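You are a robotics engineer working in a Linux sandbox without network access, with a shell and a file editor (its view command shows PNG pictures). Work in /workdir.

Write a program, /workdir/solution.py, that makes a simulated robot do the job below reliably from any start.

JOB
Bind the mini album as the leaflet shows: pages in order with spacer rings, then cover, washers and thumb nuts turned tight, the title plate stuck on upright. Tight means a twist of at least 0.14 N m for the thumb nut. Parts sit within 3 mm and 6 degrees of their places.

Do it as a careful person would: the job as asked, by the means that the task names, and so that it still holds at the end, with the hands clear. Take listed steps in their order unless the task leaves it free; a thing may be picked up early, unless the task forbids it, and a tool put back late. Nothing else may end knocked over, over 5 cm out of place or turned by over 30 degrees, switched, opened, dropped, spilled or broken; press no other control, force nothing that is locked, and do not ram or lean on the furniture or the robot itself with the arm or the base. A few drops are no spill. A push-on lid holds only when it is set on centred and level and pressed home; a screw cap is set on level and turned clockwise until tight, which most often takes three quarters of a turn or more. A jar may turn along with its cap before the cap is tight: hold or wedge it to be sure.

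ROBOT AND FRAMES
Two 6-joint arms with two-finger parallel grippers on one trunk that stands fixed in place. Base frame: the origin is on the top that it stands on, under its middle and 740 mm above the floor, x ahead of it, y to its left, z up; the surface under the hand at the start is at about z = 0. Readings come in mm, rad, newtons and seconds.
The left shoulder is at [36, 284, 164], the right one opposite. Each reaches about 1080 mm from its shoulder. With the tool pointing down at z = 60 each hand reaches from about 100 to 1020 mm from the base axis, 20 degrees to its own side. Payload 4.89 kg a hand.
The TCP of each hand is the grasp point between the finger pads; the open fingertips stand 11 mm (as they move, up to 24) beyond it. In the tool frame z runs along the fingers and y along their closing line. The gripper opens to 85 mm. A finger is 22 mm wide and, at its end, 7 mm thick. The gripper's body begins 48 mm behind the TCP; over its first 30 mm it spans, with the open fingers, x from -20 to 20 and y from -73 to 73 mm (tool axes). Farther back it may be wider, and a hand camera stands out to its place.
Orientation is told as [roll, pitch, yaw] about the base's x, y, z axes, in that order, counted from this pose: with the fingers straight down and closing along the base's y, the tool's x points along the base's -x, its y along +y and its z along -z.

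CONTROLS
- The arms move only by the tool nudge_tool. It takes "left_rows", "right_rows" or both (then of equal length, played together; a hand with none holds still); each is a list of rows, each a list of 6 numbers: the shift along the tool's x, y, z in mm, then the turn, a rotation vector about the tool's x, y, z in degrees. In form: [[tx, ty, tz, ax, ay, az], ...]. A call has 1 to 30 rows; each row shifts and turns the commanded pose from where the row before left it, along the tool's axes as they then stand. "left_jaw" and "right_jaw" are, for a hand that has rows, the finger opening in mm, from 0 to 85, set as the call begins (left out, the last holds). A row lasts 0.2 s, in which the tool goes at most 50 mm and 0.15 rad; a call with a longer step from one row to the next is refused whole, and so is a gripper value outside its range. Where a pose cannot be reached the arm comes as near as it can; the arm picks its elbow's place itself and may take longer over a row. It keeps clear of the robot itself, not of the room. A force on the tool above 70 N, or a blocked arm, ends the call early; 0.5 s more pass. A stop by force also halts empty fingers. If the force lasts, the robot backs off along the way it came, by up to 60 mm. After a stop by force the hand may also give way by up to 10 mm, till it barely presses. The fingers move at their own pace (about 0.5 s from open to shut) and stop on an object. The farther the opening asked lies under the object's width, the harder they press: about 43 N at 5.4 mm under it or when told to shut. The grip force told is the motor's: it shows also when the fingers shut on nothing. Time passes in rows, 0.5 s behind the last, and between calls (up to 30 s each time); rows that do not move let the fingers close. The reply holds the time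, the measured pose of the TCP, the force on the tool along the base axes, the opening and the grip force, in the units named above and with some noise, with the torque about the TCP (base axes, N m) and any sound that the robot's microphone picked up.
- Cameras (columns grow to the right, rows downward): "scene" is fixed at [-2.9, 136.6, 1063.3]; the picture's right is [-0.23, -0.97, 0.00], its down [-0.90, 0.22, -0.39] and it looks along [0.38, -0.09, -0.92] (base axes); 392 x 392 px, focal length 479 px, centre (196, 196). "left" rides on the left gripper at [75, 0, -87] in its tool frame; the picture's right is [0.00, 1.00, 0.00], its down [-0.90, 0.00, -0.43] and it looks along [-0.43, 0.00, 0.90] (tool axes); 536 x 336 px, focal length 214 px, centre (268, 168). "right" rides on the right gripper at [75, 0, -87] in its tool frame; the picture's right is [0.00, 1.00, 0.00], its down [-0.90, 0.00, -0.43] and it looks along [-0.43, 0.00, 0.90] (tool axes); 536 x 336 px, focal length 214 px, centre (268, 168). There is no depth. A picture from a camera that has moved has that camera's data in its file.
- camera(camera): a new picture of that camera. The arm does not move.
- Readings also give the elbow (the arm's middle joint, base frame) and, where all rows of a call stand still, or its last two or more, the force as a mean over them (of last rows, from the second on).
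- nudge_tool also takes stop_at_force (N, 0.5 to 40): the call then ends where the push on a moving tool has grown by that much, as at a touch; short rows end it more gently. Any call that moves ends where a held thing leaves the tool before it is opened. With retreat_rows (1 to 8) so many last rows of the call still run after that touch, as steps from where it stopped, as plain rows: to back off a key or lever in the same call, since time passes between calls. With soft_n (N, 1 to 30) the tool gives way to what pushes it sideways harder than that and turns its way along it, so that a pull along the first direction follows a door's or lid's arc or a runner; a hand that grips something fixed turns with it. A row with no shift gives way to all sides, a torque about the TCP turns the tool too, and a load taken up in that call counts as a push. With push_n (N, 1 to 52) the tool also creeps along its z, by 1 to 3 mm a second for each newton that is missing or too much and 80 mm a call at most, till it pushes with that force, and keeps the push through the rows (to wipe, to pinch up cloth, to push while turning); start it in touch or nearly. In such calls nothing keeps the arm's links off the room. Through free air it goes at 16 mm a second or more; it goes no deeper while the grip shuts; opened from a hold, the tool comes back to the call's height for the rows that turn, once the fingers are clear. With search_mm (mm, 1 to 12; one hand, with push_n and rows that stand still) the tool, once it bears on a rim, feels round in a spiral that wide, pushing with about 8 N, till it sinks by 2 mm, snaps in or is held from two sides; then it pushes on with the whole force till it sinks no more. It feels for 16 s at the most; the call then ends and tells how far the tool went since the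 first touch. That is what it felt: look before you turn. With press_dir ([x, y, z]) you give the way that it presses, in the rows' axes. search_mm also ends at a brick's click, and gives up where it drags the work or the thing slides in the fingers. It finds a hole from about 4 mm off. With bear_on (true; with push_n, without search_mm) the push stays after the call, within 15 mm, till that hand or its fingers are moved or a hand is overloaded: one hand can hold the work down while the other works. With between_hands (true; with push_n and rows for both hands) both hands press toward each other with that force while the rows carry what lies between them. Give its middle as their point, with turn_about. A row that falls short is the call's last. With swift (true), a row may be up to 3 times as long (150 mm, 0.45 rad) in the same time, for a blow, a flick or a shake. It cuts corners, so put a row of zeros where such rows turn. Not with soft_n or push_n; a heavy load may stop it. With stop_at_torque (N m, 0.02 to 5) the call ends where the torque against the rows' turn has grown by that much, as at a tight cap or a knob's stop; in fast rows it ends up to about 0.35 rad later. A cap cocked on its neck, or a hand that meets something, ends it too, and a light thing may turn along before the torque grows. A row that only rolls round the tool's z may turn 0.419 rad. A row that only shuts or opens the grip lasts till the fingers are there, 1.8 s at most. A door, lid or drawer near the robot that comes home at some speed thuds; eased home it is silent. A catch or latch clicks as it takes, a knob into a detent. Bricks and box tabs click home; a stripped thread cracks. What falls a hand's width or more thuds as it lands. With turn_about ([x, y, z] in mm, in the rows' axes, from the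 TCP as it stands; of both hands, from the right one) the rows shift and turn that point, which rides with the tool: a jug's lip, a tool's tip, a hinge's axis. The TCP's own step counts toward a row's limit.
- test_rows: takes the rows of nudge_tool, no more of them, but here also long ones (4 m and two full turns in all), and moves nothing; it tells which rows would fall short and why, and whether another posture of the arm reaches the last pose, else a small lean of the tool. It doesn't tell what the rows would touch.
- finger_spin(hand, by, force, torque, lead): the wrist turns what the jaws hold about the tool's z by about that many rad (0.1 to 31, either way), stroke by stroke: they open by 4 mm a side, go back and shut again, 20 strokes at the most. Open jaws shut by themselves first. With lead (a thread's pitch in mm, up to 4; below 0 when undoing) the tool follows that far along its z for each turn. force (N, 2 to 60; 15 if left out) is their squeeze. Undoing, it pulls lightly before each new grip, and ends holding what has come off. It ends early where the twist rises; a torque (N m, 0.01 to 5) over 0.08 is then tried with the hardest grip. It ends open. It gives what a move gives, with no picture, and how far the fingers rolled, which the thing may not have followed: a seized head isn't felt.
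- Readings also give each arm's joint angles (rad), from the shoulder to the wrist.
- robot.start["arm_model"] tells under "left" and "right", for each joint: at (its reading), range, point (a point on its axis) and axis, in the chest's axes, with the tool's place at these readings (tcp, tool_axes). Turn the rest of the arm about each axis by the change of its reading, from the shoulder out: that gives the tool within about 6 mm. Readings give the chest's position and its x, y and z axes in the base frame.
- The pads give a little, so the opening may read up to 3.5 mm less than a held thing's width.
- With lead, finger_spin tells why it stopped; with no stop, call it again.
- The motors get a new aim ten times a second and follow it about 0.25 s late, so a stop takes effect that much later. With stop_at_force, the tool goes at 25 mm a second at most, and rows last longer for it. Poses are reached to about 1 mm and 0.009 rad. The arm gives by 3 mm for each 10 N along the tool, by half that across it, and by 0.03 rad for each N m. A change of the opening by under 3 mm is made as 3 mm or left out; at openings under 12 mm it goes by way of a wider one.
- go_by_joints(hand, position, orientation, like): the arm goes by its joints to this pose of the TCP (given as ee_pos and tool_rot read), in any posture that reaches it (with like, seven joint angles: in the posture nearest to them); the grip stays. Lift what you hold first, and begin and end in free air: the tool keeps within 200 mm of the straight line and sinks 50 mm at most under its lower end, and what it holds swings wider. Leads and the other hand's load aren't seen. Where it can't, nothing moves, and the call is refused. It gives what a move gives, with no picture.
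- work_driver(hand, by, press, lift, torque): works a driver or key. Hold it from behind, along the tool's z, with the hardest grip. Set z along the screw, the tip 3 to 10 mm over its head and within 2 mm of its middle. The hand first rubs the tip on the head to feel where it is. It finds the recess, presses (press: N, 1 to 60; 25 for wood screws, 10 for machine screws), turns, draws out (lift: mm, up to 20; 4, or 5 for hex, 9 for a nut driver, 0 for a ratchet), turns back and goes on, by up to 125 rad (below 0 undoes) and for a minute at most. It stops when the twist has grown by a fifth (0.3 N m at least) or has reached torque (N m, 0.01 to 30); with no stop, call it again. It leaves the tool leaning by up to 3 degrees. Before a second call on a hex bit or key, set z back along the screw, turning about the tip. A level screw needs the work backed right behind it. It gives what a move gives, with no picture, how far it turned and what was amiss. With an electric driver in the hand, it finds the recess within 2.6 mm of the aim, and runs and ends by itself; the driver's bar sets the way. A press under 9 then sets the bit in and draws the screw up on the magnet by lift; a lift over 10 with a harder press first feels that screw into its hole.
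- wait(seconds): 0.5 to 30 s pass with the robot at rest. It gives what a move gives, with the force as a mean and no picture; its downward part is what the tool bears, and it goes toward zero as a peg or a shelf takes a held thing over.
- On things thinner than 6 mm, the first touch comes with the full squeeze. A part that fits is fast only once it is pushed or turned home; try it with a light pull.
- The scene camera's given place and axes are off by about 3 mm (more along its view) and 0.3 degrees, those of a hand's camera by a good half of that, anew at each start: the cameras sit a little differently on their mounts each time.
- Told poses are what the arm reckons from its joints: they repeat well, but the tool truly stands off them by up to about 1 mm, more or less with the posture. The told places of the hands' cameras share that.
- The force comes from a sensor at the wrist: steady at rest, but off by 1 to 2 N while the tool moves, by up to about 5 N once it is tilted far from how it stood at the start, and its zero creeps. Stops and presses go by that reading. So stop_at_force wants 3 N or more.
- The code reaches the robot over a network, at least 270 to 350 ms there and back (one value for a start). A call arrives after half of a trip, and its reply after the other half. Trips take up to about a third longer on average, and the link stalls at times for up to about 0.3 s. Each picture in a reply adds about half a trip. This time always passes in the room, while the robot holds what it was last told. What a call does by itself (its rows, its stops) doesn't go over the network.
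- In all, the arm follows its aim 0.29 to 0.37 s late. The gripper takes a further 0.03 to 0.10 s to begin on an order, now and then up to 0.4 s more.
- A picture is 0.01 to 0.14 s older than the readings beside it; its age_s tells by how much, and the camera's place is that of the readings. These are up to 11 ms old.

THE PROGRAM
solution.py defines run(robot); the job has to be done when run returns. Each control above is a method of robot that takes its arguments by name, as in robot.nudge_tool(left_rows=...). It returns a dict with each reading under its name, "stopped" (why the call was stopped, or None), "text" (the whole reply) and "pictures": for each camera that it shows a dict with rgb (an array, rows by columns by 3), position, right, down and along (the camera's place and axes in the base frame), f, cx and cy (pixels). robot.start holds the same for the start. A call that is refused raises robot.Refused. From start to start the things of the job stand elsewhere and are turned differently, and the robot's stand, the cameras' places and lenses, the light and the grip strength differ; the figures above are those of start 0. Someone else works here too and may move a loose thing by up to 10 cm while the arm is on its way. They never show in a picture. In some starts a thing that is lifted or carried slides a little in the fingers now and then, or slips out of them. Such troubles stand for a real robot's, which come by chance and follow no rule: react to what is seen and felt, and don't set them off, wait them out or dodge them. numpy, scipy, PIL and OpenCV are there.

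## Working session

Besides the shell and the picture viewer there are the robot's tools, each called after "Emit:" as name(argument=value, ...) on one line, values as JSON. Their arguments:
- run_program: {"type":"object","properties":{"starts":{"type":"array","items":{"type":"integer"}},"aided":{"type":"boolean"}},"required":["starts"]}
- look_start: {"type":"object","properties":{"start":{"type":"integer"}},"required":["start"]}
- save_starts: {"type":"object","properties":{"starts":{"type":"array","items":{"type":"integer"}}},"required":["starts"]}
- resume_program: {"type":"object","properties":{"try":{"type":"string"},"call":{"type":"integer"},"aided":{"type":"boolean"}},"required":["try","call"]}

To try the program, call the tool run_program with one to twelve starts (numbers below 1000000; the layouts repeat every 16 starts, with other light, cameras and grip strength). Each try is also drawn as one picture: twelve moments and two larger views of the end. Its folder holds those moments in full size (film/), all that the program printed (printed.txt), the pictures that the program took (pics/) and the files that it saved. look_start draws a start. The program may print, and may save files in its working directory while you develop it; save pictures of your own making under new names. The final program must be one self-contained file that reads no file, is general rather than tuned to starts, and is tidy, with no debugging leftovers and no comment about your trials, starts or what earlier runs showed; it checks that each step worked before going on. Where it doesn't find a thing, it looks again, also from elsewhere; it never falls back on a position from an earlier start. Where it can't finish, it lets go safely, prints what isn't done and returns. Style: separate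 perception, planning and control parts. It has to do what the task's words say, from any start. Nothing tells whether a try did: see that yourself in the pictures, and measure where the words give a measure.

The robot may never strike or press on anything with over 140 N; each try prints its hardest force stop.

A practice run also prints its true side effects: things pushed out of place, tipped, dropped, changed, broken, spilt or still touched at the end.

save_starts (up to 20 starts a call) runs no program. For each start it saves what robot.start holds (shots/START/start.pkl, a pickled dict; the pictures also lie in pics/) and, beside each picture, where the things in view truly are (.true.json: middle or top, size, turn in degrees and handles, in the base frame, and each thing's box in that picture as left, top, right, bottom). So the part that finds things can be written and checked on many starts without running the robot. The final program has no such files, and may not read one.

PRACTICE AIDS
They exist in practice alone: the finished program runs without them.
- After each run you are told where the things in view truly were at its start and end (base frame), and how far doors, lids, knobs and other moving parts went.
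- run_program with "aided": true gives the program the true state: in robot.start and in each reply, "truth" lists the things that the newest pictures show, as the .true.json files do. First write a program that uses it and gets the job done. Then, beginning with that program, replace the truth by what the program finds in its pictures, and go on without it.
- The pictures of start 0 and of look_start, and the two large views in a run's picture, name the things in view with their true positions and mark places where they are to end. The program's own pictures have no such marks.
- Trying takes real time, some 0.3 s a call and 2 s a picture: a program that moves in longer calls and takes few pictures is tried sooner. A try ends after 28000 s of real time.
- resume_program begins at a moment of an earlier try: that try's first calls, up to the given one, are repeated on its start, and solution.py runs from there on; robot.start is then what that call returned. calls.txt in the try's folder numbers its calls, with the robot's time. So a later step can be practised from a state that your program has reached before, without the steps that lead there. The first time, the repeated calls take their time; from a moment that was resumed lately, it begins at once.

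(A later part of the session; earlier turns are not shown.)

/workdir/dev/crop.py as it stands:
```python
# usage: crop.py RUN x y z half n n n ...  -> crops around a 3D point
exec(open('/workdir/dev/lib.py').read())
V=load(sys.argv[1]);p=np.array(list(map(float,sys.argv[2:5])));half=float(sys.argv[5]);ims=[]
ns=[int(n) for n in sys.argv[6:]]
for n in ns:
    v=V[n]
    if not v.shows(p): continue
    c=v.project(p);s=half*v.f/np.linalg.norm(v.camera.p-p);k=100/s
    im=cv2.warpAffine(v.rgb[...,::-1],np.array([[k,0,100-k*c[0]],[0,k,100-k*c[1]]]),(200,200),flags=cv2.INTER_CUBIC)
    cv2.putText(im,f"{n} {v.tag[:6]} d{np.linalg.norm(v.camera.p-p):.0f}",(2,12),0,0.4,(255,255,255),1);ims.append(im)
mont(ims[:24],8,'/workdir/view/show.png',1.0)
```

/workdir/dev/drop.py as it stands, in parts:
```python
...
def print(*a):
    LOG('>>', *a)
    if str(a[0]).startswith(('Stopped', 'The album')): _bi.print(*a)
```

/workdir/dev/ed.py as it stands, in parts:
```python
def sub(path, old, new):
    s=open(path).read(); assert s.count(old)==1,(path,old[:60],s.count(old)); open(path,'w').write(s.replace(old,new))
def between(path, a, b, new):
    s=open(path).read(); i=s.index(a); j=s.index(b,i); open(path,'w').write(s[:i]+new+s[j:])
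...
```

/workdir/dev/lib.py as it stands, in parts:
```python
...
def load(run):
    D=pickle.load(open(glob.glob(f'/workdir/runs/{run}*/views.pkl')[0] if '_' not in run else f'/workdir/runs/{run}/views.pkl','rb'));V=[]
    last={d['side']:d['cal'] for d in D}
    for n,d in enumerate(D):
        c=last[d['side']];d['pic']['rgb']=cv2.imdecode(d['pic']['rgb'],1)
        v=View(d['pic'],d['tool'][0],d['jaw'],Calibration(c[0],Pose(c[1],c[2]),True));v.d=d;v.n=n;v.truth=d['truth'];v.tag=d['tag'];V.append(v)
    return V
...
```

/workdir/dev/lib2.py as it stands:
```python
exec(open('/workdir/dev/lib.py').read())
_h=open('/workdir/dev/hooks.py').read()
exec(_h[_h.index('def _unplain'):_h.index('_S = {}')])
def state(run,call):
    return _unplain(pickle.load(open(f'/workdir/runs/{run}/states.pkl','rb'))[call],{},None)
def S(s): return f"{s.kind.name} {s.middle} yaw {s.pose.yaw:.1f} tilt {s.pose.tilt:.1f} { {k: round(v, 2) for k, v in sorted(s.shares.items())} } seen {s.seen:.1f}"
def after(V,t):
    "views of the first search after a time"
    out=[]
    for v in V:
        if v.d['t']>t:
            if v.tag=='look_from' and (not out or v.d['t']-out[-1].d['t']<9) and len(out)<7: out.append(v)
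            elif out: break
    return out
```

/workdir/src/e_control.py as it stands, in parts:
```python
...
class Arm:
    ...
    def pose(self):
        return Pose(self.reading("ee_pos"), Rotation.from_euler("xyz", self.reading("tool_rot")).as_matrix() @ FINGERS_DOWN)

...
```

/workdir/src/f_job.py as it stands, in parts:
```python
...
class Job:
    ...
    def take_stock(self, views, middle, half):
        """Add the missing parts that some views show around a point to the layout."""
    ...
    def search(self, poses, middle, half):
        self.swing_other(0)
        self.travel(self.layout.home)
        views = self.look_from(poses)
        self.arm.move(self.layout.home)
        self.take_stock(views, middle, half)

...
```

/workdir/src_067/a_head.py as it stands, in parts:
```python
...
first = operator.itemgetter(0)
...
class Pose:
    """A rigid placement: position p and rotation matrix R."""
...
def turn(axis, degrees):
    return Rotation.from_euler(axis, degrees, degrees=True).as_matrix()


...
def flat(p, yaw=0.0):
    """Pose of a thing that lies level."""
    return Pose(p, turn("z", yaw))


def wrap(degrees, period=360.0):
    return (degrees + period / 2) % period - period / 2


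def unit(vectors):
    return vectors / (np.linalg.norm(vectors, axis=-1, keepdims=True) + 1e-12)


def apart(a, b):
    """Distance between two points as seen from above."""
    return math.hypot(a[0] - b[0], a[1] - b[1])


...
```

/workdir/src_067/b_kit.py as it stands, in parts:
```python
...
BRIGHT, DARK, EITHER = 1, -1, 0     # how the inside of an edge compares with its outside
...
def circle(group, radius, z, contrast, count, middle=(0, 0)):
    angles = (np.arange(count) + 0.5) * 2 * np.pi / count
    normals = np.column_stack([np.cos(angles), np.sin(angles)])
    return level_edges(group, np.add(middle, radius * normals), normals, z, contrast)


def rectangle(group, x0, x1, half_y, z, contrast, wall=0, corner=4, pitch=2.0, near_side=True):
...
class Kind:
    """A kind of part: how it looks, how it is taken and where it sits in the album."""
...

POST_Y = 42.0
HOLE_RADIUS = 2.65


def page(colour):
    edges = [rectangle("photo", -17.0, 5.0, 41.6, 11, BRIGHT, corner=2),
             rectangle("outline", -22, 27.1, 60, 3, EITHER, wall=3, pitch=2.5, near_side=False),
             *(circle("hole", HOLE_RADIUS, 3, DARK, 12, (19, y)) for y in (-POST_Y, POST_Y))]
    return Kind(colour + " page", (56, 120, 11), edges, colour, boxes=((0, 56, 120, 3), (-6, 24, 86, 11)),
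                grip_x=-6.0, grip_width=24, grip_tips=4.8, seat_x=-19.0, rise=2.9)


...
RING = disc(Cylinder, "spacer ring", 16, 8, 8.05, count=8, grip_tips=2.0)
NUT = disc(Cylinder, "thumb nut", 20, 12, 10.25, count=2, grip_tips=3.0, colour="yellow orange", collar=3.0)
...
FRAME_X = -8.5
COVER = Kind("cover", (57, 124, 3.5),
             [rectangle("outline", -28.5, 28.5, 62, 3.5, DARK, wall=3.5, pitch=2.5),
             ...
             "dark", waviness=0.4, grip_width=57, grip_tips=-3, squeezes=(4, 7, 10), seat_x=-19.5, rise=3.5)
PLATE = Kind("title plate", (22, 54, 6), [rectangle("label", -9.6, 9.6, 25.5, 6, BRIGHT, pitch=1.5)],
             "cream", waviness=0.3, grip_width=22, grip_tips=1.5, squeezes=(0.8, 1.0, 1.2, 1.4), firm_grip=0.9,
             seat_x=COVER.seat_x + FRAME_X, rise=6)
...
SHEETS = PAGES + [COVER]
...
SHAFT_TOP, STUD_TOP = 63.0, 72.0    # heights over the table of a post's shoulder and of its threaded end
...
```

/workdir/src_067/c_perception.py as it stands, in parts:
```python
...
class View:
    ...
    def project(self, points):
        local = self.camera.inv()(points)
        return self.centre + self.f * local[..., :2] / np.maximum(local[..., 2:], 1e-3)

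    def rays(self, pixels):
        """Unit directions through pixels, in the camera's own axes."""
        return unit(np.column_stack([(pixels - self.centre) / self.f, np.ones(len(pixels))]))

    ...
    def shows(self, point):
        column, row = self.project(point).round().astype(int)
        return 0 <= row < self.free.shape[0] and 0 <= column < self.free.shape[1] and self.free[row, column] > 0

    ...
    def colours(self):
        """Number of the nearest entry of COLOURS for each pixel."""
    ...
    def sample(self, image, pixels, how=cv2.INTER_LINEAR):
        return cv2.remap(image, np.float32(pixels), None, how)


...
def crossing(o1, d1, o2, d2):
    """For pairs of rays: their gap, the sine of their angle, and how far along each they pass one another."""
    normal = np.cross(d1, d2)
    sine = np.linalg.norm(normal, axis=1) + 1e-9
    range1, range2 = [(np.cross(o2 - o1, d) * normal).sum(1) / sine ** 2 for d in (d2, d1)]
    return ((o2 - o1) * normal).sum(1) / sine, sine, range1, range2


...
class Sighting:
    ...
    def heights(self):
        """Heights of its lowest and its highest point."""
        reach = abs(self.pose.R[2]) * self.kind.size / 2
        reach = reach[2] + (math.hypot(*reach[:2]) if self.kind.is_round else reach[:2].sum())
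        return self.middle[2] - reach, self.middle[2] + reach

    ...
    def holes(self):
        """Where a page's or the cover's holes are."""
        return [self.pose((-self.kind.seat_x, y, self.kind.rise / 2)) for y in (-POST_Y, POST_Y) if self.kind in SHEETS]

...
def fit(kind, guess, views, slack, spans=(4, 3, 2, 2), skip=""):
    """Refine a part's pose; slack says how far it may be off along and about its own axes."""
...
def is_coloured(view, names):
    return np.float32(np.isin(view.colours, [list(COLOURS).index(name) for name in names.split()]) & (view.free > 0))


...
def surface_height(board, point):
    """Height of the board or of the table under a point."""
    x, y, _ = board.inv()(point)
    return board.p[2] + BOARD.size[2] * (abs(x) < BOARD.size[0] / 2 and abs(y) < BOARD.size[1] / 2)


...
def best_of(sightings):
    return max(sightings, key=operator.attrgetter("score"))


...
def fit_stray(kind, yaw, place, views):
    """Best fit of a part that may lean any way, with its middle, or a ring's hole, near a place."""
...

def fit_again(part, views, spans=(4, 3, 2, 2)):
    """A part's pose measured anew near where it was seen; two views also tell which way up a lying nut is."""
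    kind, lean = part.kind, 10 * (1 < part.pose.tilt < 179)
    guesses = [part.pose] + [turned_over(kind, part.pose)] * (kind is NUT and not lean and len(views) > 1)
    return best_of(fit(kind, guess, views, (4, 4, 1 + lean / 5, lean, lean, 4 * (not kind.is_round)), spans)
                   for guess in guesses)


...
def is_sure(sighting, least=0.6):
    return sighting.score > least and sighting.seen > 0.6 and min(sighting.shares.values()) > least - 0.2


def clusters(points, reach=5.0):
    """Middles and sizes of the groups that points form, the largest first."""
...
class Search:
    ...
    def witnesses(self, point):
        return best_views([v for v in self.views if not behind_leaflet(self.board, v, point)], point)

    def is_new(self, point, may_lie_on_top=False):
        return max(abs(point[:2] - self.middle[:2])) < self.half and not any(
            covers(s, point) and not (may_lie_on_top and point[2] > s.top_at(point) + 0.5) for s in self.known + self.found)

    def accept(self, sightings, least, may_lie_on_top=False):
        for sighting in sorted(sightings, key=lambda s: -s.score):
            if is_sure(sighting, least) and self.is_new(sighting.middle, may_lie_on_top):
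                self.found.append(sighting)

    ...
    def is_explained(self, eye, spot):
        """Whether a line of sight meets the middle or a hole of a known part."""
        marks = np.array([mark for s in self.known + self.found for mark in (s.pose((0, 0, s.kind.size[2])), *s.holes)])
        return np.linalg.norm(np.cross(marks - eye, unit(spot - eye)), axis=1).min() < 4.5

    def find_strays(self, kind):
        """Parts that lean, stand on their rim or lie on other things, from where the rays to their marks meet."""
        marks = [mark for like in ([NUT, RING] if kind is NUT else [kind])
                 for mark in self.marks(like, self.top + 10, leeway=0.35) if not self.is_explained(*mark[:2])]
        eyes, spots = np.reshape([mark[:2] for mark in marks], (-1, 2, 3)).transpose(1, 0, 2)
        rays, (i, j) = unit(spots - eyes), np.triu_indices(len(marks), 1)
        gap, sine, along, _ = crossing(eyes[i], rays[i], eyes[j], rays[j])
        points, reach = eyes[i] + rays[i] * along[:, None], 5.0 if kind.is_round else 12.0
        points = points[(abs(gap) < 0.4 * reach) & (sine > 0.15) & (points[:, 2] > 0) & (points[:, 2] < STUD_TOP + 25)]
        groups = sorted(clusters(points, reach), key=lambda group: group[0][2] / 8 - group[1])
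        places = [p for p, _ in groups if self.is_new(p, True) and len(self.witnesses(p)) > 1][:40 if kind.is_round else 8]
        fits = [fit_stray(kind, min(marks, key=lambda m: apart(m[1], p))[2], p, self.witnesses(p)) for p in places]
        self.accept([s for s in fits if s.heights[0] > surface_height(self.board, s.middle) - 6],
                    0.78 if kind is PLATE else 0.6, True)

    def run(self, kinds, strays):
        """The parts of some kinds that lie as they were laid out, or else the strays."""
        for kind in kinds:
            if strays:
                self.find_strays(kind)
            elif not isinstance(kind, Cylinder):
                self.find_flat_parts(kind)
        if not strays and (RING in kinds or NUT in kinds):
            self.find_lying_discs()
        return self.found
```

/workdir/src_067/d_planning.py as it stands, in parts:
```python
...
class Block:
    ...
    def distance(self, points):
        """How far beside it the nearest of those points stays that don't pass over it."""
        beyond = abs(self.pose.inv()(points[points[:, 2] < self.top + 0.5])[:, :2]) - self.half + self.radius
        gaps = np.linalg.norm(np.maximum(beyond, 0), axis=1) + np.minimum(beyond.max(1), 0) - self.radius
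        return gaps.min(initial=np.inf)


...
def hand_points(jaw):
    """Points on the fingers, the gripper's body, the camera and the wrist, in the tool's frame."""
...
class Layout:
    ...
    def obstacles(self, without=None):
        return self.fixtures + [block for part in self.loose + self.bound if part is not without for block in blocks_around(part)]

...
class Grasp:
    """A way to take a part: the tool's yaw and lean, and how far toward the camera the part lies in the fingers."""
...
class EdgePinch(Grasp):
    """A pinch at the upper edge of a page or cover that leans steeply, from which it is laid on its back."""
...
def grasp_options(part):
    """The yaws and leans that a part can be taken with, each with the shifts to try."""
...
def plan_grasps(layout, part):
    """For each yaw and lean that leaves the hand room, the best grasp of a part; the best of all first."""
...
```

View /workdir/view/show.png

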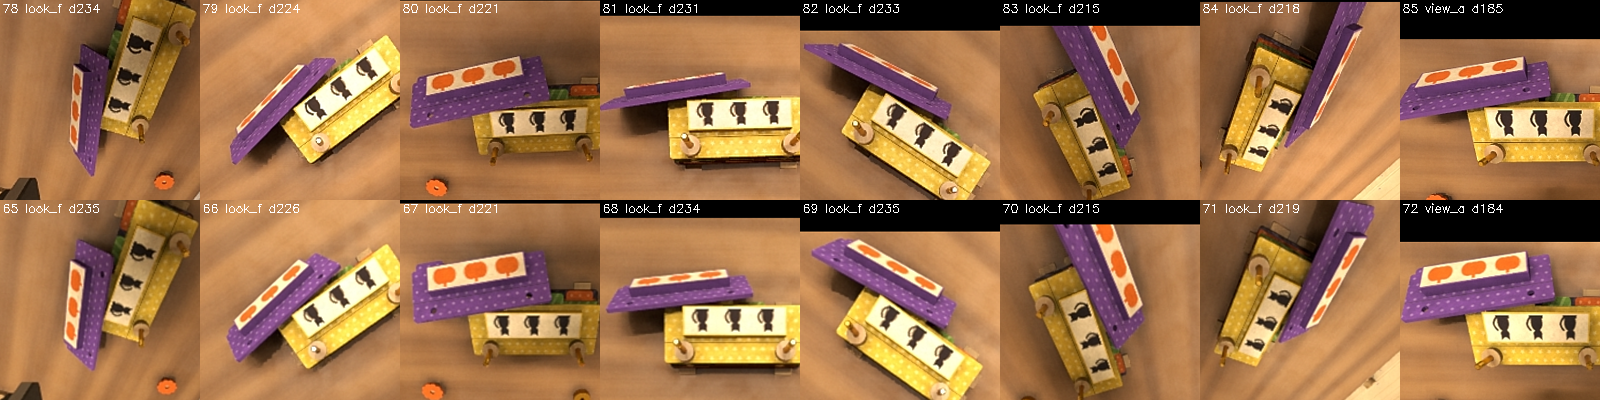

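```bash
cd /workdir && cat > dev/t21.py <<'EOF'
exec(open('/workdir/dev/lib2.py').read())
for run,call in [('069_start62',419),('069_start70',365)]:
    j=state(run,call)
    t={'069_start62':615.6,'069_start70':549.4}[run]
    V=after(load(run),t);n=len(j.layout.loose)
    j.take_stock(V,j.album.p,180)
    for s in j.layout.loose[n:]:
        print(run,[v.n for v in V],S(s), s.pose.R[2], 'album', j.album.p, j.album.yaw)
        print('   ',[(type(g).__name__,round(g.yaw),g.lean,g.shift,g.floor) for g in plan_grasps(j.layout,s)])
        for g in [Grasp(s,8,yaw,lean,0) for yaw,lean,sh in grasp_options(s)]+[EdgePinch(s,8,wrap(s.pose.yaw+k)) for k in (90,-90)]:
            pts=g.pose(hand_points(g.opening))
            print(type(g).__name__,round(g.yaw),g.pose.p,g.pose.R[:,2],[(b.pose.p,b.half,round(b.top),round(b.distance(pts),1)) for b in j.layout.obstacles(s) if b.distance(pts)<3])
EOF
python dev/t21.py; grep " test " runs/069_start70/full.txt | sed -n '/^3[0-6][0-9] /p' | cut -c1-220 | head -20; sed -n 60,141p runs/069_start62/log.txt | grep -v "again\|weigh" | cut -c1-200
```

```text
069_start62 [78, 79, 80, 81, 82, 83, 84] purple page [288.14  29.48  32.88] yaw 10.7 tilt 58.5 {'hole': 0.76, 'outline': 0.94, 'photo': 0.97} seen 4.5 [ 0.85 -0.07  0.52] album [340.68  84.19   3.43] 2.450789793352626
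    [('Grasp', -79, 0, 0, np.float64(7.9999995465078495)), ('Grasp', 101, 0, 0, np.float64(7.9999995465078495))]
Grasp 101 [253.05  23.8   47.62] [ 0.84  0.13 -0.52] []
Grasp -79 [253.05  23.8   47.62] [ 0.84  0.13 -0.52] []
EdgePinch 101 [311.28  35.94  64.08] [-0.5  -0.15 -0.85] [(array([339.95,  43.59,   8.  ]), (4, 4), 76, np.float64(1.4)), (array([315.63,  86.03,  24.02]), (12.0, 43.0), 35, np.float64(-1.8)), (array([321.81,  85.12,  35.57]), (28.0, 60.0), 39, np.float64(-14.7)), (array([315.81,  84.94,  35.57]), (12.0, 43.0), 47, np.float64(-3.1))]
EdgePinch -79 [311.28  35.94  64.08] [-0.5  -0.15 -0.85] [(array([339.95,  43.59,   8.  ]), (4, 4), 76, np.float64(1.4)), (array([315.63,  86.03,  24.02]), (12.0, 43.0), 35, np.float64(-1.8)), (array([321.81,  85.12,  35.57]), (28.0, 60.0), 39, np.float64(-14.7)), (array([315.81,  84.94,  35.57]), (12.0, 43.0), 47, np.float64(-3.1))]
069_start70 [65, 66, 67, 68, 69, 70, 71] purple page [330.68 -13.35  29.33] yaw 8.0 tilt 45.1 {'hole': 0.9, 'outline': 0.81, 'photo': 0.99} seen 4.7 [ 0.71 -0.05  0.71] album [389.85  35.2    0.07] 0.5182281080035085
    []
Grasp 98 [310.   -15.61  41.6 ] [ 0.71  0.06 -0.71] [(array([354.7,  34.8,  -0. ]), array([165., 330.]), 8, np.float64(-121.0))]
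Grasp -82 [310.   -15.61  41.6 ] [ 0.71  0.06 -0.71] [(array([354.7,  34.8,  -0. ]), array([165., 330.]), 8, np.float64(-121.0))]
EdgePinch 98 [360.76  -7.86  54.14] [-0.69 -0.13 -0.71] [(array([389.53,  -7.34,   8.  ]), (4, 4), 76, np.float64(0.6)), (array([364.27,  34.77,  22.19]), (12.0, 43.0), 33, np.float64(-1.0)), (array([370.93,  34.97,  33.28]), (28.0, 60.0), 36, np.float64(-27.6)), (array([364.94,  34.91,  33.28]), (12.0, 43.0), 44, np.float64(-10.7)), (array([390.35,  -7.62,  40.24]), array([8., 8.]), 44, np.float64(-4.0))]
EdgePinch -82 [360.76  -7.86  54.14] [-0.69 -0.13 -0.71] [(array([389.53,  -7.34,   8.  ]), (4, 4), 76, np.float64(0.6)), (array([364.27,  34.77,  22.19]), (12.0, 43.0), 33, np.float64(-1.0)), (array([370.93,  34.97,  33.28]), (28.0, 60.0), 36, np.float64(-27.6)), (array([364.94,  34.91,  33.28]), (12.0, 43.0), 44, np.float64(-10.7)), (array([390.35,  -7.62,  40.24]), array([8., 8.]), 44, np.float64(-4.0))]
[ 344.4] >> bound: green page at 23 mm
[ 344.4] == bind call 206 spacer ring on the left post at 26 mm
[ 357.8]    seated #50 green page [321.86  86.5   27.88] yaw 0.1 tilt 0 {'outline': 0.8, 'photo': 1.0} seen 1.7 off [ 0.24  0.46 -0.22] []
[ 357.8]    seated #50 green page [321.86  86.5   27.88] yaw 0.1 tilt 0 {'outline': 0.8, 'photo': 1.0} seen 1.7 off [ 0.24  0.46 -0.22] []
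[ 370.4]    took spacer ring shift 1.5 l p[262.7 176.7  34.6] aim[263.18 176.56  34.42] yaw -0.2 F[0.7, 0.3, -0.7] Tz 0.0 w 15.6 g 29.2 want [263.18 176.56  34.42]
[ 372.6]    inhand #53 spacer ring [-0.49 -0.01 -0.  ] 0.00 {'hole': 1.0, 'rim': 0.81} 0.64 [340.82 128.75  99.39] []
[ 380.5]    touch to 95.0 l p[341.  128.3  96.3] aim[341.29 128.56  96.3 ] yaw -0.2 F[-0.1, -0.5, -0.4] Tz -0.01 w 15.6 g 28.5
[ 385.5]    push 2.5 l p[341.8 128.5  89.4] aim[341.29 128.56  88.78] yaw -0.2 F[0.2, -1.5, 3.2] Tz 0.0 w 15.6 g 28.9
[ 387.2]    touch to 86.0 l p[341.7 128.4  89.4] aim[341.29 128.56  89.4 ] yaw -0.2 F[0.3, -0.6, 1.4] Tz 0.0 w 15.6 g 28.6
[ 392.2]    push 2.5 l p[341.5 128.3  89.4] aim[341.29 128.56  88.78] yaw -0.2 F[0.3, 0.3, 0.1] Tz 0.01 w 15.6 g 29.1
[ 393.6]    touch to 86.0 l p[341.5 128.4  89.4] aim[341.29 128.56  89.4 ] yaw -0.2 F[-0.3, -0.3, 0.1] Tz 0.0 w 15.6 g 28.1
[ 398.6]    push 2.5 l p[341.1 128.3  84.3] aim[341.29 128.56  83.67] yaw -0.2 F[0.6, 0.6, 0.3] Tz 0.01 w 15.6 g 28.8
[ 404.5]    touch to 48.5 l p[341.2 128.2  52.6] aim[341.29 128.56  52.6 ] yaw -0.2 F[0.4, 0.9, 0.4] Tz 0.0 w 15.6 g 29.4
[ 411.8]    seated #55 green page [321.94  85.92  30.12] yaw 1.1 tilt 0 {'outline': 0.76, 'photo': 0.98} seen 1.7 off [ 0.08 -0.57  2.02] []
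[ 411.8]    seated #55 green page [321.94  85.92  30.12] yaw 1.1 tilt 0 {'outline': 0.75, 'photo': 0.98} seen 1.7 off [ 0.08 -0.57  2.02] []
[ 411.8]    seated #55 spacer ring [339.81 128.92  30.21] yaw 1.1 tilt 0 {'rim': 0.86} seen 1.5 off [-0.31  0.63  0.71] []
[ 411.8]    seated #55 green page [321.94  85.92  30.11] yaw 1.1 tilt 0 {'outline': 0.73, 'photo': 0.98} seen 1.7 off [-0.   -0.    2.01] []
[ 411.8]    seated #55 green page [321.94  85.92  30.11] yaw 1.1 tilt 0 {'outline': 0.74, 'photo': 0.98} seen 1.7 off [-0.   -0.    2.01] []
[ 411.8] >> bound: spacer ring on the left post at 26 mm
[ 411.8] == bind call 241 spacer ring on the right post at 26 mm
[ 425.3]    took spacer ring shift 1.5 l p[208.6  86.1  33.8] aim[208.7   86.47  33.8 ] yaw -0.3 F[0.7, 0.2, 0.8] Tz 0.0 w 15.6 g 28.6 want [208.7   86.47  33.8 ]
[ 427.6]    inhand #58 spacer ring [0.05 0.1  0.  ] -0.00 {'hole': 1.0, 'rim': 0.81} 0.64 [341.61  44.48  99.26] []
[ 434.8]    touch to 97.3 l p[343.4  44.  100.6] aim[343.2   44.26 100.6 ] yaw 1.0 F[0.4, -0.1, 1.4] Tz 0.01 w 15.6 g 28.6
[ 439.7]    push 2.5 l p[343.3  44.5  93.6] aim[343.2   44.26  92.97] yaw 1.0 F[0.1, -0.4, 0.3] Tz -0.01 w 15.6 g 28.4
[ 448.2]    touch to 50.8 l p[343.3  43.9  55.3] aim[343.2   44.26  55.3 ] yaw 1.0 F[0.3, -0.1, 0.6] Tz 0.01 w 15.6 g 28.5
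[ 454.9]    seated #60 green page [321.73  85.27  29.97] yaw 1.5 tilt 0 {'outline': 0.73, 'photo': 0.97} seen 1.7 off [-0.21 -0.65  1.87] []
[ 454.9]    seated #60 green page [321.73  85.27  29.97] yaw 1.5 tilt 0 {'outline': 0.73, 'photo': 0.97} seen 1.7 off [-0.21 -0.64  1.87] []
[ 454.9]    seated #60 spacer ring [341.89  43.8   30.44] yaw 1.5 tilt 0 {'rim': 0.83} seen 1.5 off [0.07 0.02 0.94] []
[ 454.9]    seated #60 green page [321.74  85.27  29.97] yaw 1.5 tilt 0 {'outline': 0.74, 'photo': 0.97} seen 1.7 off [ 0.   -0.    1.87] []
[ 454.9]    seated #60 green page [321.73  85.26  29.99] yaw 1.5 tilt 0 {'outline': 0.75, 'photo': 0.97} seen 1.7 off [-0.   -0.    1.89] []
[ 454.9] >> bound: spacer ring on the right post at 26 mm
[ 454.9] == bind call 266 yellow page at 34 mm
[ 469.4]    took yellow page shift 0 l p[414.3 340.4  44.2] aim[414.65 340.39  44.73] yaw 90.0 F[0.2, 0.0, 0.0] Tz 0.0 w 23.9 g 28.5 want [414.65 340.39  44.73]
[ 472.3]    inhand #63 yellow page [0.05 0.25 0.  ] -0.01 {'outline': 0.84, 'photo': 0.76, 'hole': 1.0} 0.69 [321.51  84.88  99.33] []
[ 477.8]    touch to 98.8 l p[316.3  84.8 103.1] aim[315.99  85.1  103.1 ] yaw 91.6 F[0.2, -0.2, 1.3] Tz 0.02 w 23.9 g 28.7
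[ 482.7]    push 2.5 l p[316.3  85.2  96.9] aim[315.99  85.1   96.28] yaw 91.6 F[-0.3, 1.2, -0.2] Tz 0.01 w 23.9 g 28.4
[ 487.0]    touch to 89.8 l p[316.5  85.3  92.3] aim[315.99  85.1   92.3 ] yaw 91.6 F[0.1, 0.8, 1.3] Tz 0.03 w 23.9 g 29.5
[ 492.0]    push 2.5 l p[316.1  85.1  78. ] aim[315.99  85.1   77.38] yaw 91.6 F[0.9, 0.6, 0.5] Tz -0.01 w 23.9 g 28.7
[ 496.1]    touch to 60.3 l p[316.3  84.8  65.3] aim[315.99  85.1   65.3 ] yaw 91.6 F[0.1, 0.6, 1.4] Tz 0.0 w 23.9 g 28.9
[ 501.1]    push 2.5 l p[316.   85.4  65.4] aim[315.99  85.1   64.78] yaw 91.6 F[0.2, 1.7, 2.0] Tz 0.02 w 23.9 g 29.0
[ 502.8]    touch to 60.3 l p[316.1  85.3  65.3] aim[315.99  85.1   65.3 ] yaw 91.6 F[0.0, 1.9, 1.7] Tz 0.01 w 23.9 g 28.5
[ 511.9]    seated #65 yellow page [321.81  85.12  41.07] yaw 1.8 tilt 0 {'outline': 0.89, 'photo': 0.7} seen 1.7 off [ 0.08 -0.14  2.07] []
[ 511.9]    seated #65 yellow page [321.81  85.12  41.07] yaw 1.8 tilt 0 {'outline': 0.89, 'photo': 0.69} seen 1.7 off [ 0.08 -0.14  2.07] []
[ 511.9]    seated #65 yellow page [321.81  85.13  41.06] yaw 1.8 tilt 0 {'outline': 0.89, 'photo': 0.69} seen 1.7 off [ 0.08 -0.13  2.06] []
[ 511.9] >> bound: yellow page at 34 mm
[ 511.9] == bind call 294 spacer ring on the left post at 36 mm
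[ 525.2]    took spacer ring shift 1.5 l p[340.2 -79.5  33.7] aim[340.61 -79.32  34.27] yaw -0.3 F[0.6, 0.6, 0.8] Tz 0.02 w 15.6 g 29.4 want [340.61 -79.32  34.27]
[ 527.7]    inhand #68 spacer ring [-0.04  0.09  0.  ] 0.00 {'hole': 1.0, 'rim': 0.81} 0.64 [339.7 127.4  99.5] []
[ 536.0]    touch to 96.5 l p[340.4 127.2  97.4] aim[340.55 127.61  97.4 ] yaw 1.6 F[0.0, -0.1, 1.0] Tz 0.0 w 15.6 g 28.5
[ 541.0]    push 2.5 l p[340.9 127.9  93.6] aim[340.55 127.61  92.97] yaw 1.6 F[0.2, 0.4, -0.6] Tz 0.0 w 15.6 g 28.9
[ 556.4]    seated #70 yellow page [321.89  84.19  41.01] yaw 2.3 tilt 0 {'outline': 0.83, 'photo': 0.78} seen 1.7 off [ 0.08 -0.93  2.01] []
[ 556.4]    seated #70 yellow page [321.9   84.19  41.01] yaw 2.3 tilt 0 {'outline': 0.82, 'photo': 0.77} seen 1.7 off [ 0.08 -0.94  2.01] []
[ 556.4]    seated #70 spacer ring [339.57 128.19  40.9 ] yaw 2.3 tilt 0 {'rim': 0.84} seen 1.5 off [0.39 1.27 0.5 ] []
[ 556.4]    seated #70 yellow page [321.89  84.19  41.01] yaw 2.3 tilt 0 {'outline': 0.83, 'photo': 0.78} seen 1.7 off [ 0.   -0.    2.01] []
[ 556.4]    seated #70 yellow page [321.9   84.19  41.01] yaw 2.3 tilt 0 {'outline': 0.82, 'photo': 0.77} seen 1.7 off [ 0.01 -0.    2.01] []
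[ 556.4] >> bound: spacer ring on the left post at 36 mm
[ 556.4] == bind call 319 spacer ring on the right post at 36 mm
[ 571.8]    took spacer ring shift 1.5 l p[99.4 22.8 26. ] aim[99.34 22.98 25.8 ] yaw -15.0 F[0.9, 0.6, 0.9] Tz 0.01 w 16.0 g 28.7 want [99.34 22.98 25.8 ]
[ 574.7]    inhand #73 spacer ring [-0.51  0.21 -0.  ] 0.00 {'hole': 1.0, 'rim': 0.89} 0.68 [343.53  43.78  98.81] []
[ 591.6]    touch to 62.6 l p[343.4  43.3  66.4] aim[343.63  42.96  66.4 ] yaw 2.4 F[-0.3, 0.6, 0.6] Tz 0.01 w 16.0 g 28.7
[ 598.2]    seated #75 yellow page [321.85  83.66  41.08] yaw 2.4 tilt 0 {'outline': 0.85, 'photo': 0.72} seen 1.7 off [-0.04 -0.53  2.08] []
[ 598.2]    seated #75 yellow page [321.86  83.66  41.08] yaw 2.4 tilt 0 {'outline': 0.83, 'photo': 0.73} seen 1.7 off [-0.03 -0.53  2.08] []
[ 598.2]    seated #75 spacer ring [342.21  42.94  41.59] yaw 2.4 tilt 0 {'rim': 0.83} seen 1.5 off [-0.37  0.45  1.19] []
[ 598.2]    seated #75 yellow page [321.85  83.66  41.1 ] yaw 2.4 tilt 0 {'outline': 0.85, 'photo': 0.72} seen 1.7 off [ 0.  -0.   2.1] []
[ 598.2]    seated #75 yellow page [321.86  83.66  41.08] yaw 2.4 tilt 0 {'outline': 0.84, 'photo': 0.73} seen 1.7 off [ 0.01 -0.    2.08] []
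[ 598.2] >> bound: spacer ring on the right post at 36 mm
[ 598.2] == bind call 348 purple page at 44 mm
```

```bash
cd /workdir && python dev/crop.py 068_start1017 222 -109 15 85 $(seq 0 30) && for r in runs/0[5-6]*_start*; do [ -f $r/log.txt ] && awk -v r=$r '/seated/ && /page|cover/ { if (match($0, /off \[[^]]*\]/)) { s=substr($0,RSTART+5,RLENGTH-6); n=split(s,a," "); if (a[3]>1.6) c++; t++ } } END { if (c>3) print r, c, t }' $r/log.txt; done
```

```text
runs/051_start48 5 73
runs/057_start1004 5 69
runs/065_start1009 33 113
runs/069_start62 65 85
```

View /workdir/view/show.png

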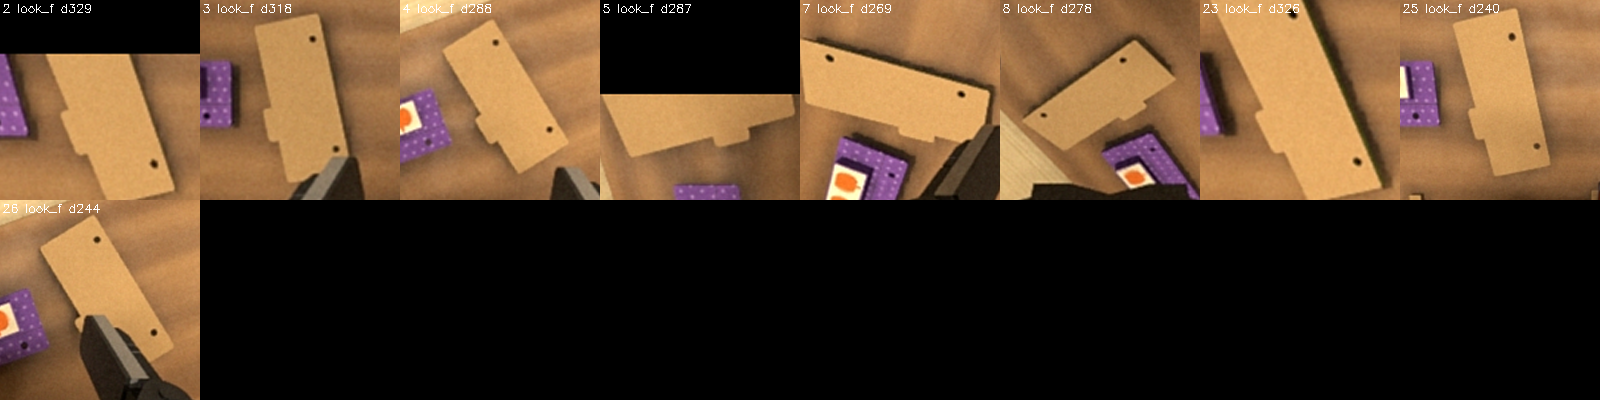

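```bash
cd /workdir && cat > dev/t22.py <<'EOF'
exec(open('/workdir/dev/lib2.py').read())
import re
V=load('069_start60');ims=[]
for l in open('/workdir/runs/069_start60/log.txt'):
    m=re.search(r'again #(\d+) (\w+ page|cover) \[([^\]]*)\] yaw (\S+)',l)
    if m and 'seen 1.0' in l:
        v=V[int(m[1])];p=np.array(list(map(float,m[3].split())));pose=flat(p-(0,0,2.5 if 'page' in m[2] else -1.7),float(m[4]))
        g=np.stack(np.meshgrid(np.arange(-35,35,.25),np.arange(-70,70,.25),[0],indexing='ij'),-1)[:,:,0]
        im=v.sample(v.rgb,v.project(pose(g)),cv2.INTER_CUBIC)[...,::-1].copy()
        for y in range(-60,61,10): cv2.line(im,((y+70)*4,0),((y+70)*4,12),(255,255,255),1);cv2.putText(im,str(y),((y+70)*4-10,24),0,0.35,(255,255,255),1)
        for x in (-28,-22,28): cv2.line(im,(0,(x+35)*4),(30,(x+35)*4),(255,255,255),1)
        ims.append(im)
while len(ims)<6: ims.append(ims[0]*0)
cv2.imwrite('/workdir/view/show.png',np.vstack([np.hstack(ims[i:i+2]) for i in (0,2,4)]))
EOF
python dev/t22.py
```

```text
(no output)
```

View /workdir/view/show.png

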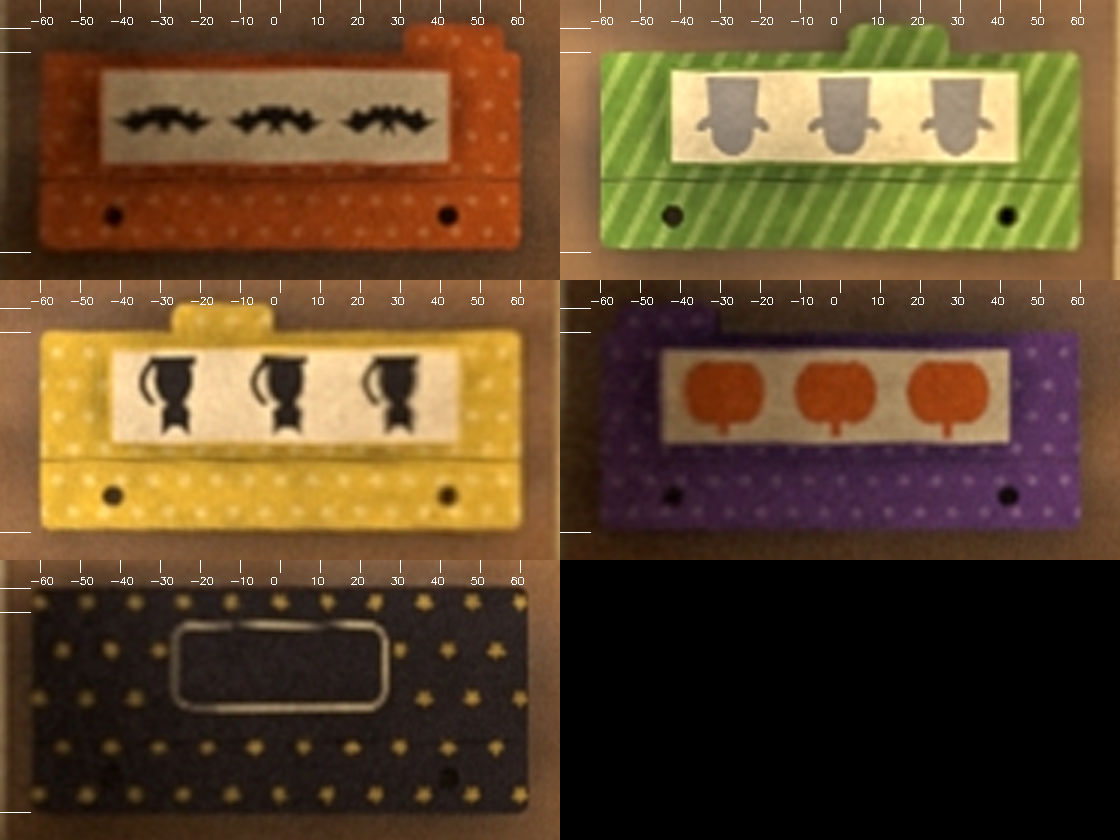

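```bash
cd /workdir && python - <<'EOF'
import sys; sys.path.insert(0,'dev')
from ed import *
# ---- kit
sub(K, '''POST_Y = 42.0
HOLE_RADIUS = 2.65
''', '''class Sheet(Kind):
    """A page or the cover, whose plain back shows just its outline and its holes."""

    def edges_seen_from(self, eye):
        if eye[2] > 0:
            return super().edges_seen_from(eye)
        edges = np.concatenate(self.edges)
        outline = edges[edges["group"] == "outline"]
        outline["point"][:, 2], outline["contrast"] = 0, EITHER
        return np.concatenate([outline, *(circle("hole", HOLE_RADIUS, 0, DARK, 12, (-self.seat_x, y)) for y in (-POST_Y, POST_Y))])


POST_Y = 42.0
HOLE_RADIUS = 2.65
''')
sub(K, 'return Kind(colour + " page", (56, 120, 11), edges, colour, boxes=((0, 56, 120, 3), (-6, 24, 86, 11)),\n                grip_x',
       'return Sheet(colour + " page", (56, 120, 11), edges, colour, boxes=((0, 56, 120, 3), (-6, 24, 86, 11)),\n                 grip_x')
between(K, 'COVER = Kind("cover"', 'PLATE = Kind(', '''COVER = Sheet("cover", (57, 124, 3.5),
              [rectangle("outline", -28.5, 28.5, 62, 3.5, DARK, wall=3.5, pitch=2.5),
               *(rectangle("frame", FRAME_X - 10.2 - d, FRAME_X + 10.2 + d, 26.1 + d, 3.5, contrast)
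                 for d, contrast in ((0.8, BRIGHT), (-0.8, DARK)))],
              "dark", waviness=0.4, grip_width=57, grip_tips=-3, squeezes=(4, 7, 10), seat_x=-19.5, rise=3.5)
''')
EOF
cat dev/ed.py; sed -n '/^COVER = /,/^TITLE/p' src/b_kit.py
```

```text
def sub(path, old, new):
    s=open(path).read(); assert s.count(old)==1,(path,old[:60],s.count(old)); open(path,'w').write(s.replace(old,new))
def between(path, a, b, new):
    s=open(path).read(); i=s.index(a); j=s.index(b,i); open(path,'w').write(s[:i]+new+s[j:])
A,K,V,P,C,J,H='src/a_head.py','src/b_kit.py','src/c_perception.py','src/d_planning.py','src/e_control.py','src/f_job.py','dev/hooks.py'
COVER = Sheet("cover", (57, 124, 3.5),
              [rectangle("outline", -28.5, 28.5, 62, 3.5, DARK, wall=3.5, pitch=2.5),
               *(rectangle("frame", FRAME_X - 10.2 - d, FRAME_X + 10.2 + d, 26.1 + d, 3.5, contrast)
                 for d, contrast in ((0.8, BRIGHT), (-0.8, DARK)))],
              "dark", waviness=0.4, grip_width=57, grip_tips=-3, squeezes=(4, 7, 10), seat_x=-19.5, rise=3.5)
PLATE = Kind("title plate", (22, 54, 6), [rectangle("label", -9.6, 9.6, 25.5, 6, BRIGHT, pitch=1.5)],
             "cream", waviness=0.3, grip_width=22, grip_tips=1.5, squeezes=(0.8, 1.0, 1.2, 1.4), firm_grip=0.9,
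             seat_x=COVER.seat_x + FRAME_X, rise=6)
TITLE_SIZE = (9, 42)
```

```bash
cd /workdir && python - <<'EOF'
import sys; sys.path.insert(0,'dev')
from ed import *
sub(V, '''def fit_again(part, views''', '''def fit_face_down(kind, holes, views):
    """Best fit of a page or cover that shows its back, with its two holes at some places."""
    middle, fits = np.mean(holes, axis=0), []
    for along in (unit(holes[0] - holes[1]), unit(holes[1] - holes[0])):
        outward = unit(np.cross(along, (0, 0, 1)))
        upright = np.column_stack([outward, along, np.cross(outward, along)])
        fits += [fit(kind, Pose(middle, upright @ turn("y", tilt)) @ Pose((kind.seat_x, 0, 0)), views, (4, 4, 4, 4, 20, 4), (7, 5, 3))
                 for tilt in range(105, 256, 25)]
    return fit(kind, best_of(fits).pose, views, (3, 3, 3, 5, 10, 4))


def shows_back(sheet, views):
    """Whether a sheet has the colour of bare card all over, and not that of a face with its photo."""
    spots = sheet.pose([(x, y, 0) for x in (-15, -5, 5, 12) for y in range(-50, 51, 10)])
    return np.mean([is_coloured(view, "wood")[tuple(view.project(spot).round().astype(int)[::-1])]
                    for view in views for spot in spots if view.shows(spot)]) > 0.6


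def fit_again(part, views''')
between(V, '    def find_strays(self, kind):', '    def run(self, kinds, strays):', '''    def stray_marks(self, *kinds):
        return [mark for kind in kinds for mark in self.marks(kind, self.top + 10, leeway=0.35) if not self.is_explained(*mark[:2])]

    def meeting_points(self, marks, reach):
        """New places where the rays to marks meet, the likeliest first."""
        eyes, spots = np.reshape([mark[:2] for mark in marks], (-1, 2, 3)).transpose(1, 0, 2)
        rays, (i, j) = unit(spots - eyes), np.triu_indices(len(marks), 1)
        gap, sine, along, _ = crossing(eyes[i], rays[i], eyes[j], rays[j])
        points = eyes[i] + rays[i] * along[:, None]
        points = points[(abs(gap) < 0.4 * reach) & (sine > 0.15) & (points[:, 2] > 0) & (points[:, 2] < STUD_TOP + 25)]
        groups = sorted(clusters(points, reach), key=lambda group: group[0][2] / 8 - group[1])
        return [p for p, _ in groups if self.is_new(p, True) and len(self.witnesses(p)) > 1]

    def find_strays(self, kind):
        """Parts that lean, stand on their rim or lie on other things."""
        marks = self.stray_marks(NUT, RING) if kind is NUT else self.stray_marks(kind)
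        places = self.meeting_points(marks, 5.0)[:40] if kind.is_round else self.meeting_points(marks, 12.0)[:8]
        fits = [fit_stray(kind, min(marks, key=lambda m: apart(m[1], p))[2], p, self.witnesses(p)) for p in places]
        self.accept([s for s in fits if s.heights[0] > surface_height(self.board, s.middle) - 6],
                    0.78 if kind is PLATE else 0.6, True)

    def find_face_down(self, kind):
        """Sheets that show their backs, by their pairs of holes."""
        pairs = [pair for pair in itertools.combinations(self.meeting_points(self.stray_marks(RING), 5.0)[:40], 2)
                 if abs(np.linalg.norm(pair[0] - pair[1]) - 2 * POST_Y) < 4]
        for pair in pairs[:8]:
            views = self.witnesses(np.mean(pair, axis=0))
            sheet = fit_face_down(kind, pair, views)
            if is_sure(sheet, 0.65) and shows_back(sheet, views):
                self.accept([sheet], 0.65, True)

''')
sub(V, '''                self.find_strays(kind)
            elif''', '''                self.find_strays(kind)
                if kind in SHEETS and not any(s.kind is kind for s in self.found):
                    self.find_face_down(kind)
            elif''')
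EOF
cat > dev/t23.py <<'EOF'
exec(open('/workdir/dev/lib2.py').read())
run='068_start1017';V=load(run);j=state(run,239)
_ffd=fit_face_down
def fit_face_down(k,h,v):
    r=_ffd(k,h,v);print('  ffd',h,S(r));return r
for W in (V[2:15],V[15:30]):
    n=len(j.layout.loose);t0=time.time()
    j.take_stock(W,j.layout.board.p,480)
    for s in j.layout.loose[n:]:
        print(S(s),time.time()-t0)
        for v in W:
            sp=s.pose([(x,y,0) for x in (-15,-5,5,12) for y in range(-50,51,10)]);px=[v.project(p).round().astype(int) for p in sp if v.shows(p)]
            if px:
                c=np.log(np.mean([v.tone[r,q] for q,r in px],0)+12);print(v.n,round(c[0]-c[1],2),round(c[1]-c[2],2),np.bincount([v.colours[r,q] for q,r in px],minlength=7))
    del j.layout.loose[n:]
EOF
cat dev/lib.py | head -20; python dev/t23.py
```

```text
import glob,sys,time
sys.path.insert(0,'/workdir/dev')
for f in sorted(glob.glob('/workdir/src/[a-z]_*.py')): exec(compile(open(f).read(),f,'exec'))
from data import *
from mont import mont
np.set_printoptions(suppress=True,linewidth=200,precision=2)
def views(d,side,cal=None):
    cal=cal or Calibration();V=[]
    for x in d['D']:
        if x['side']==side:
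            v=View(x['pic'],x['tool'][0],x['jaw'],cal);v.tag=x['tag'];v.truth=x['truth'];V.append(v)
    return V
def iscal(v): return isinstance(v.tag,str) and v.tag[:3] in('cal','ove')
def calviews(s,d,side):
    sh,p,R=pickle.load(open('/workdir/dev/cal.pkl','rb'))[s,side]
    return views(d,side,Calibration(sh,Pose(p,R),True))
def patch(v,pose,hx,hy,res):
    xs=hx-(np.arange(int(2*hx/res))+.5)*res;ys=hy-(np.arange(int(2*hy/res))+.5)*res
    X,Y=np.meshgrid(xs,ys,indexing='ij');uv=v.project(pose(np.stack([X,Y,0*X],-1)))
    return v.sample(v.rgb,uv,cv2.INTER_CUBIC),v.sample(v.free,uv,cv2.INTER_NEAREST)>0
  ffd (array([319.17, -28.06,  12.99]), array([258.46, -79.99,  18.86])) green page [299.89 -66.25   4.49] yaw -49.1 tilt 160.8 {'hole': 0.55, 'outline': 0.16} seen 2.5
  ffd (array([319.17, -28.06,  12.99]), array([246.37, -74.9 ,  11.96])) green page [291.41 -58.6   -3.93] yaw -56.1 tilt 139.2 {'hole': 0.33, 'outline': 0.31} seen 2.5
  ffd (array([319.17, -28.06,  12.99]), array([ 283.38, -107.6 ,   11.81])) green page [315.67 -71.51   3.26] yaw -25.4 tilt 156.4 {'hole': 0.41, 'outline': 0.24} seen 2.6
  ffd (array([258.46, -79.99,  18.86]), array([175.81, -97.72,  18.09])) green page [ 221.15 -107.09   12.97] yaw -78.3 tilt 179.3 {'hole': 0.89, 'outline': 1.0} seen 2.3
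  ffd (array([258.46, -79.99,  18.86]), array([174.05, -94.39,   5.81])) green page [ 221.15 -107.09   12.97] yaw -78.3 tilt 179.3 {'hole': 0.89, 'outline': 1.0} seen 2.3
  ffd (array([175.81, -97.72,  18.09]), array([ 255.87, -125.89,   18.8 ])) green page [ 209.28 -128.98   11.69] yaw -109.7 tilt 176.4 {'hole': 0.73, 'outline': 0.25} seen 2.5
  ffd (array([175.81, -97.72,  18.09]), array([258.79, -76.49,   6.5 ])) green page [ 221.15 -107.09   12.97] yaw -78.3 tilt 179.3 {'hole': 0.89, 'outline': 1.0} seen 2.3
  ffd (array([ 255.87, -125.89,   18.8 ]), array([183.82, -91.81,   2.96])) green page [ 209.3  -123.59   23.49] yaw -112.3 tilt 130.1 {'hole': 0.41, 'outline': 0.15} seen 2.5
green page [ 221.15 -107.09   12.97] yaw -78.3 tilt 179.3 {'hole': 0.89, 'outline': 1.0} seen 2.3 3.597196102142334
2 0.27 0.47 [31  0  0  0  0  0  0]
3 0.27 0.47 [42  0  0  0  0  0  0]
4 0.27 0.47 [44  0  0  0  0  0  0]
5 0.28 0.47 [22  0  0  0  0  0  0]
7 0.27 0.47 [43  0  0  0  0  0  0]
8 0.27 0.47 [44  0  0  0  0  0  0]
9 0.27 0.47 [19  0  0  0  0  0  0]
10 0.27 0.47 [8 0 0 0 0 0 0]
11 0.28 0.47 [17  0  0  0  0  0  0]
13 0.28 0.47 [9 0 0 0 0 0 0]
  ffd (array([319.67, 296.78,  22.58]), array([235.19, 319.09,  12.29])) green page [282.32 314.85  -1.69] yaw 76.2 tilt 130.9 {'hole': 0.41, 'outline': 0.29} seen 2.9
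  ffd (array([258.13, -79.99,  18.74]), array([175.99, -97.02,  19.19])) green page [ 221.16 -107.26   13.58] yaw -78.2 tilt 179.1 {'hole': 0.99, 'outline': 1.0} seen 1.6
  ffd (array([235.19, 319.09,  12.29]), array([315.98, 299.57,  32.21])) green page [279.12 327.92  29.5 ] yaw 75.3 tilt 144.7 {'hole': 0.32, 'outline': 0.22} seen 2.9
  ffd (array([235.19, 319.09,  12.29]), array([317.17, 303.03,  23.16])) green page [281.41 324.2    5.51] yaw 77.7 tilt 151.8 {'hole': 0.41, 'outline': 0.25} seen 2.9
  ffd (array([ 282.1 , -366.99,    4.49]), array([ 362.04, -334.6 ,   12.49])) green page [ 327.39 -368.58  -10.1 ] yaw -65.3 tilt 153.6 {'hole': 0.46, 'outline': 0.37} seen 2.3
  ffd (array([315.14,  15.64,  23.59]), array([319.19, 100.28,  12.11])) green page [303.05  56.17   5.  ] yaw 176.8 tilt 151.5 {'hole': 0.48, 'outline': 0.32} seen 1.4
  ffd (array([315.12,  54.93,  23.77]), array([317.94, -28.58,  12.66])) green page [298.74  15.76  13.86] yaw -177.1 tilt 172.9 {'hole': 0.19, 'outline': 0.4} seen 1.5
  ffd (array([317.94, -28.58,  12.66]), array([309.84,  48.65,  35.27])) green page [297.61   2.63  29.84] yaw -174.7 tilt 127.1 {'hole': 0.4, 'outline': 0.32} seen 1.5
green page [ 221.16 -107.26   13.58] yaw -78.2 tilt 179.1 {'hole': 0.99, 'outline': 1.0} seen 1.6 2.937014102935791
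23 0.28 0.47 [44  0  0  0  0  0  0]
24 0.27 0.47 [17  0  0  0  0  0  0]
25 0.28 0.47 [44  0  0  0  0  0  0]
26 0.27 0.47 [30  0  0  0  0  0  0]
```

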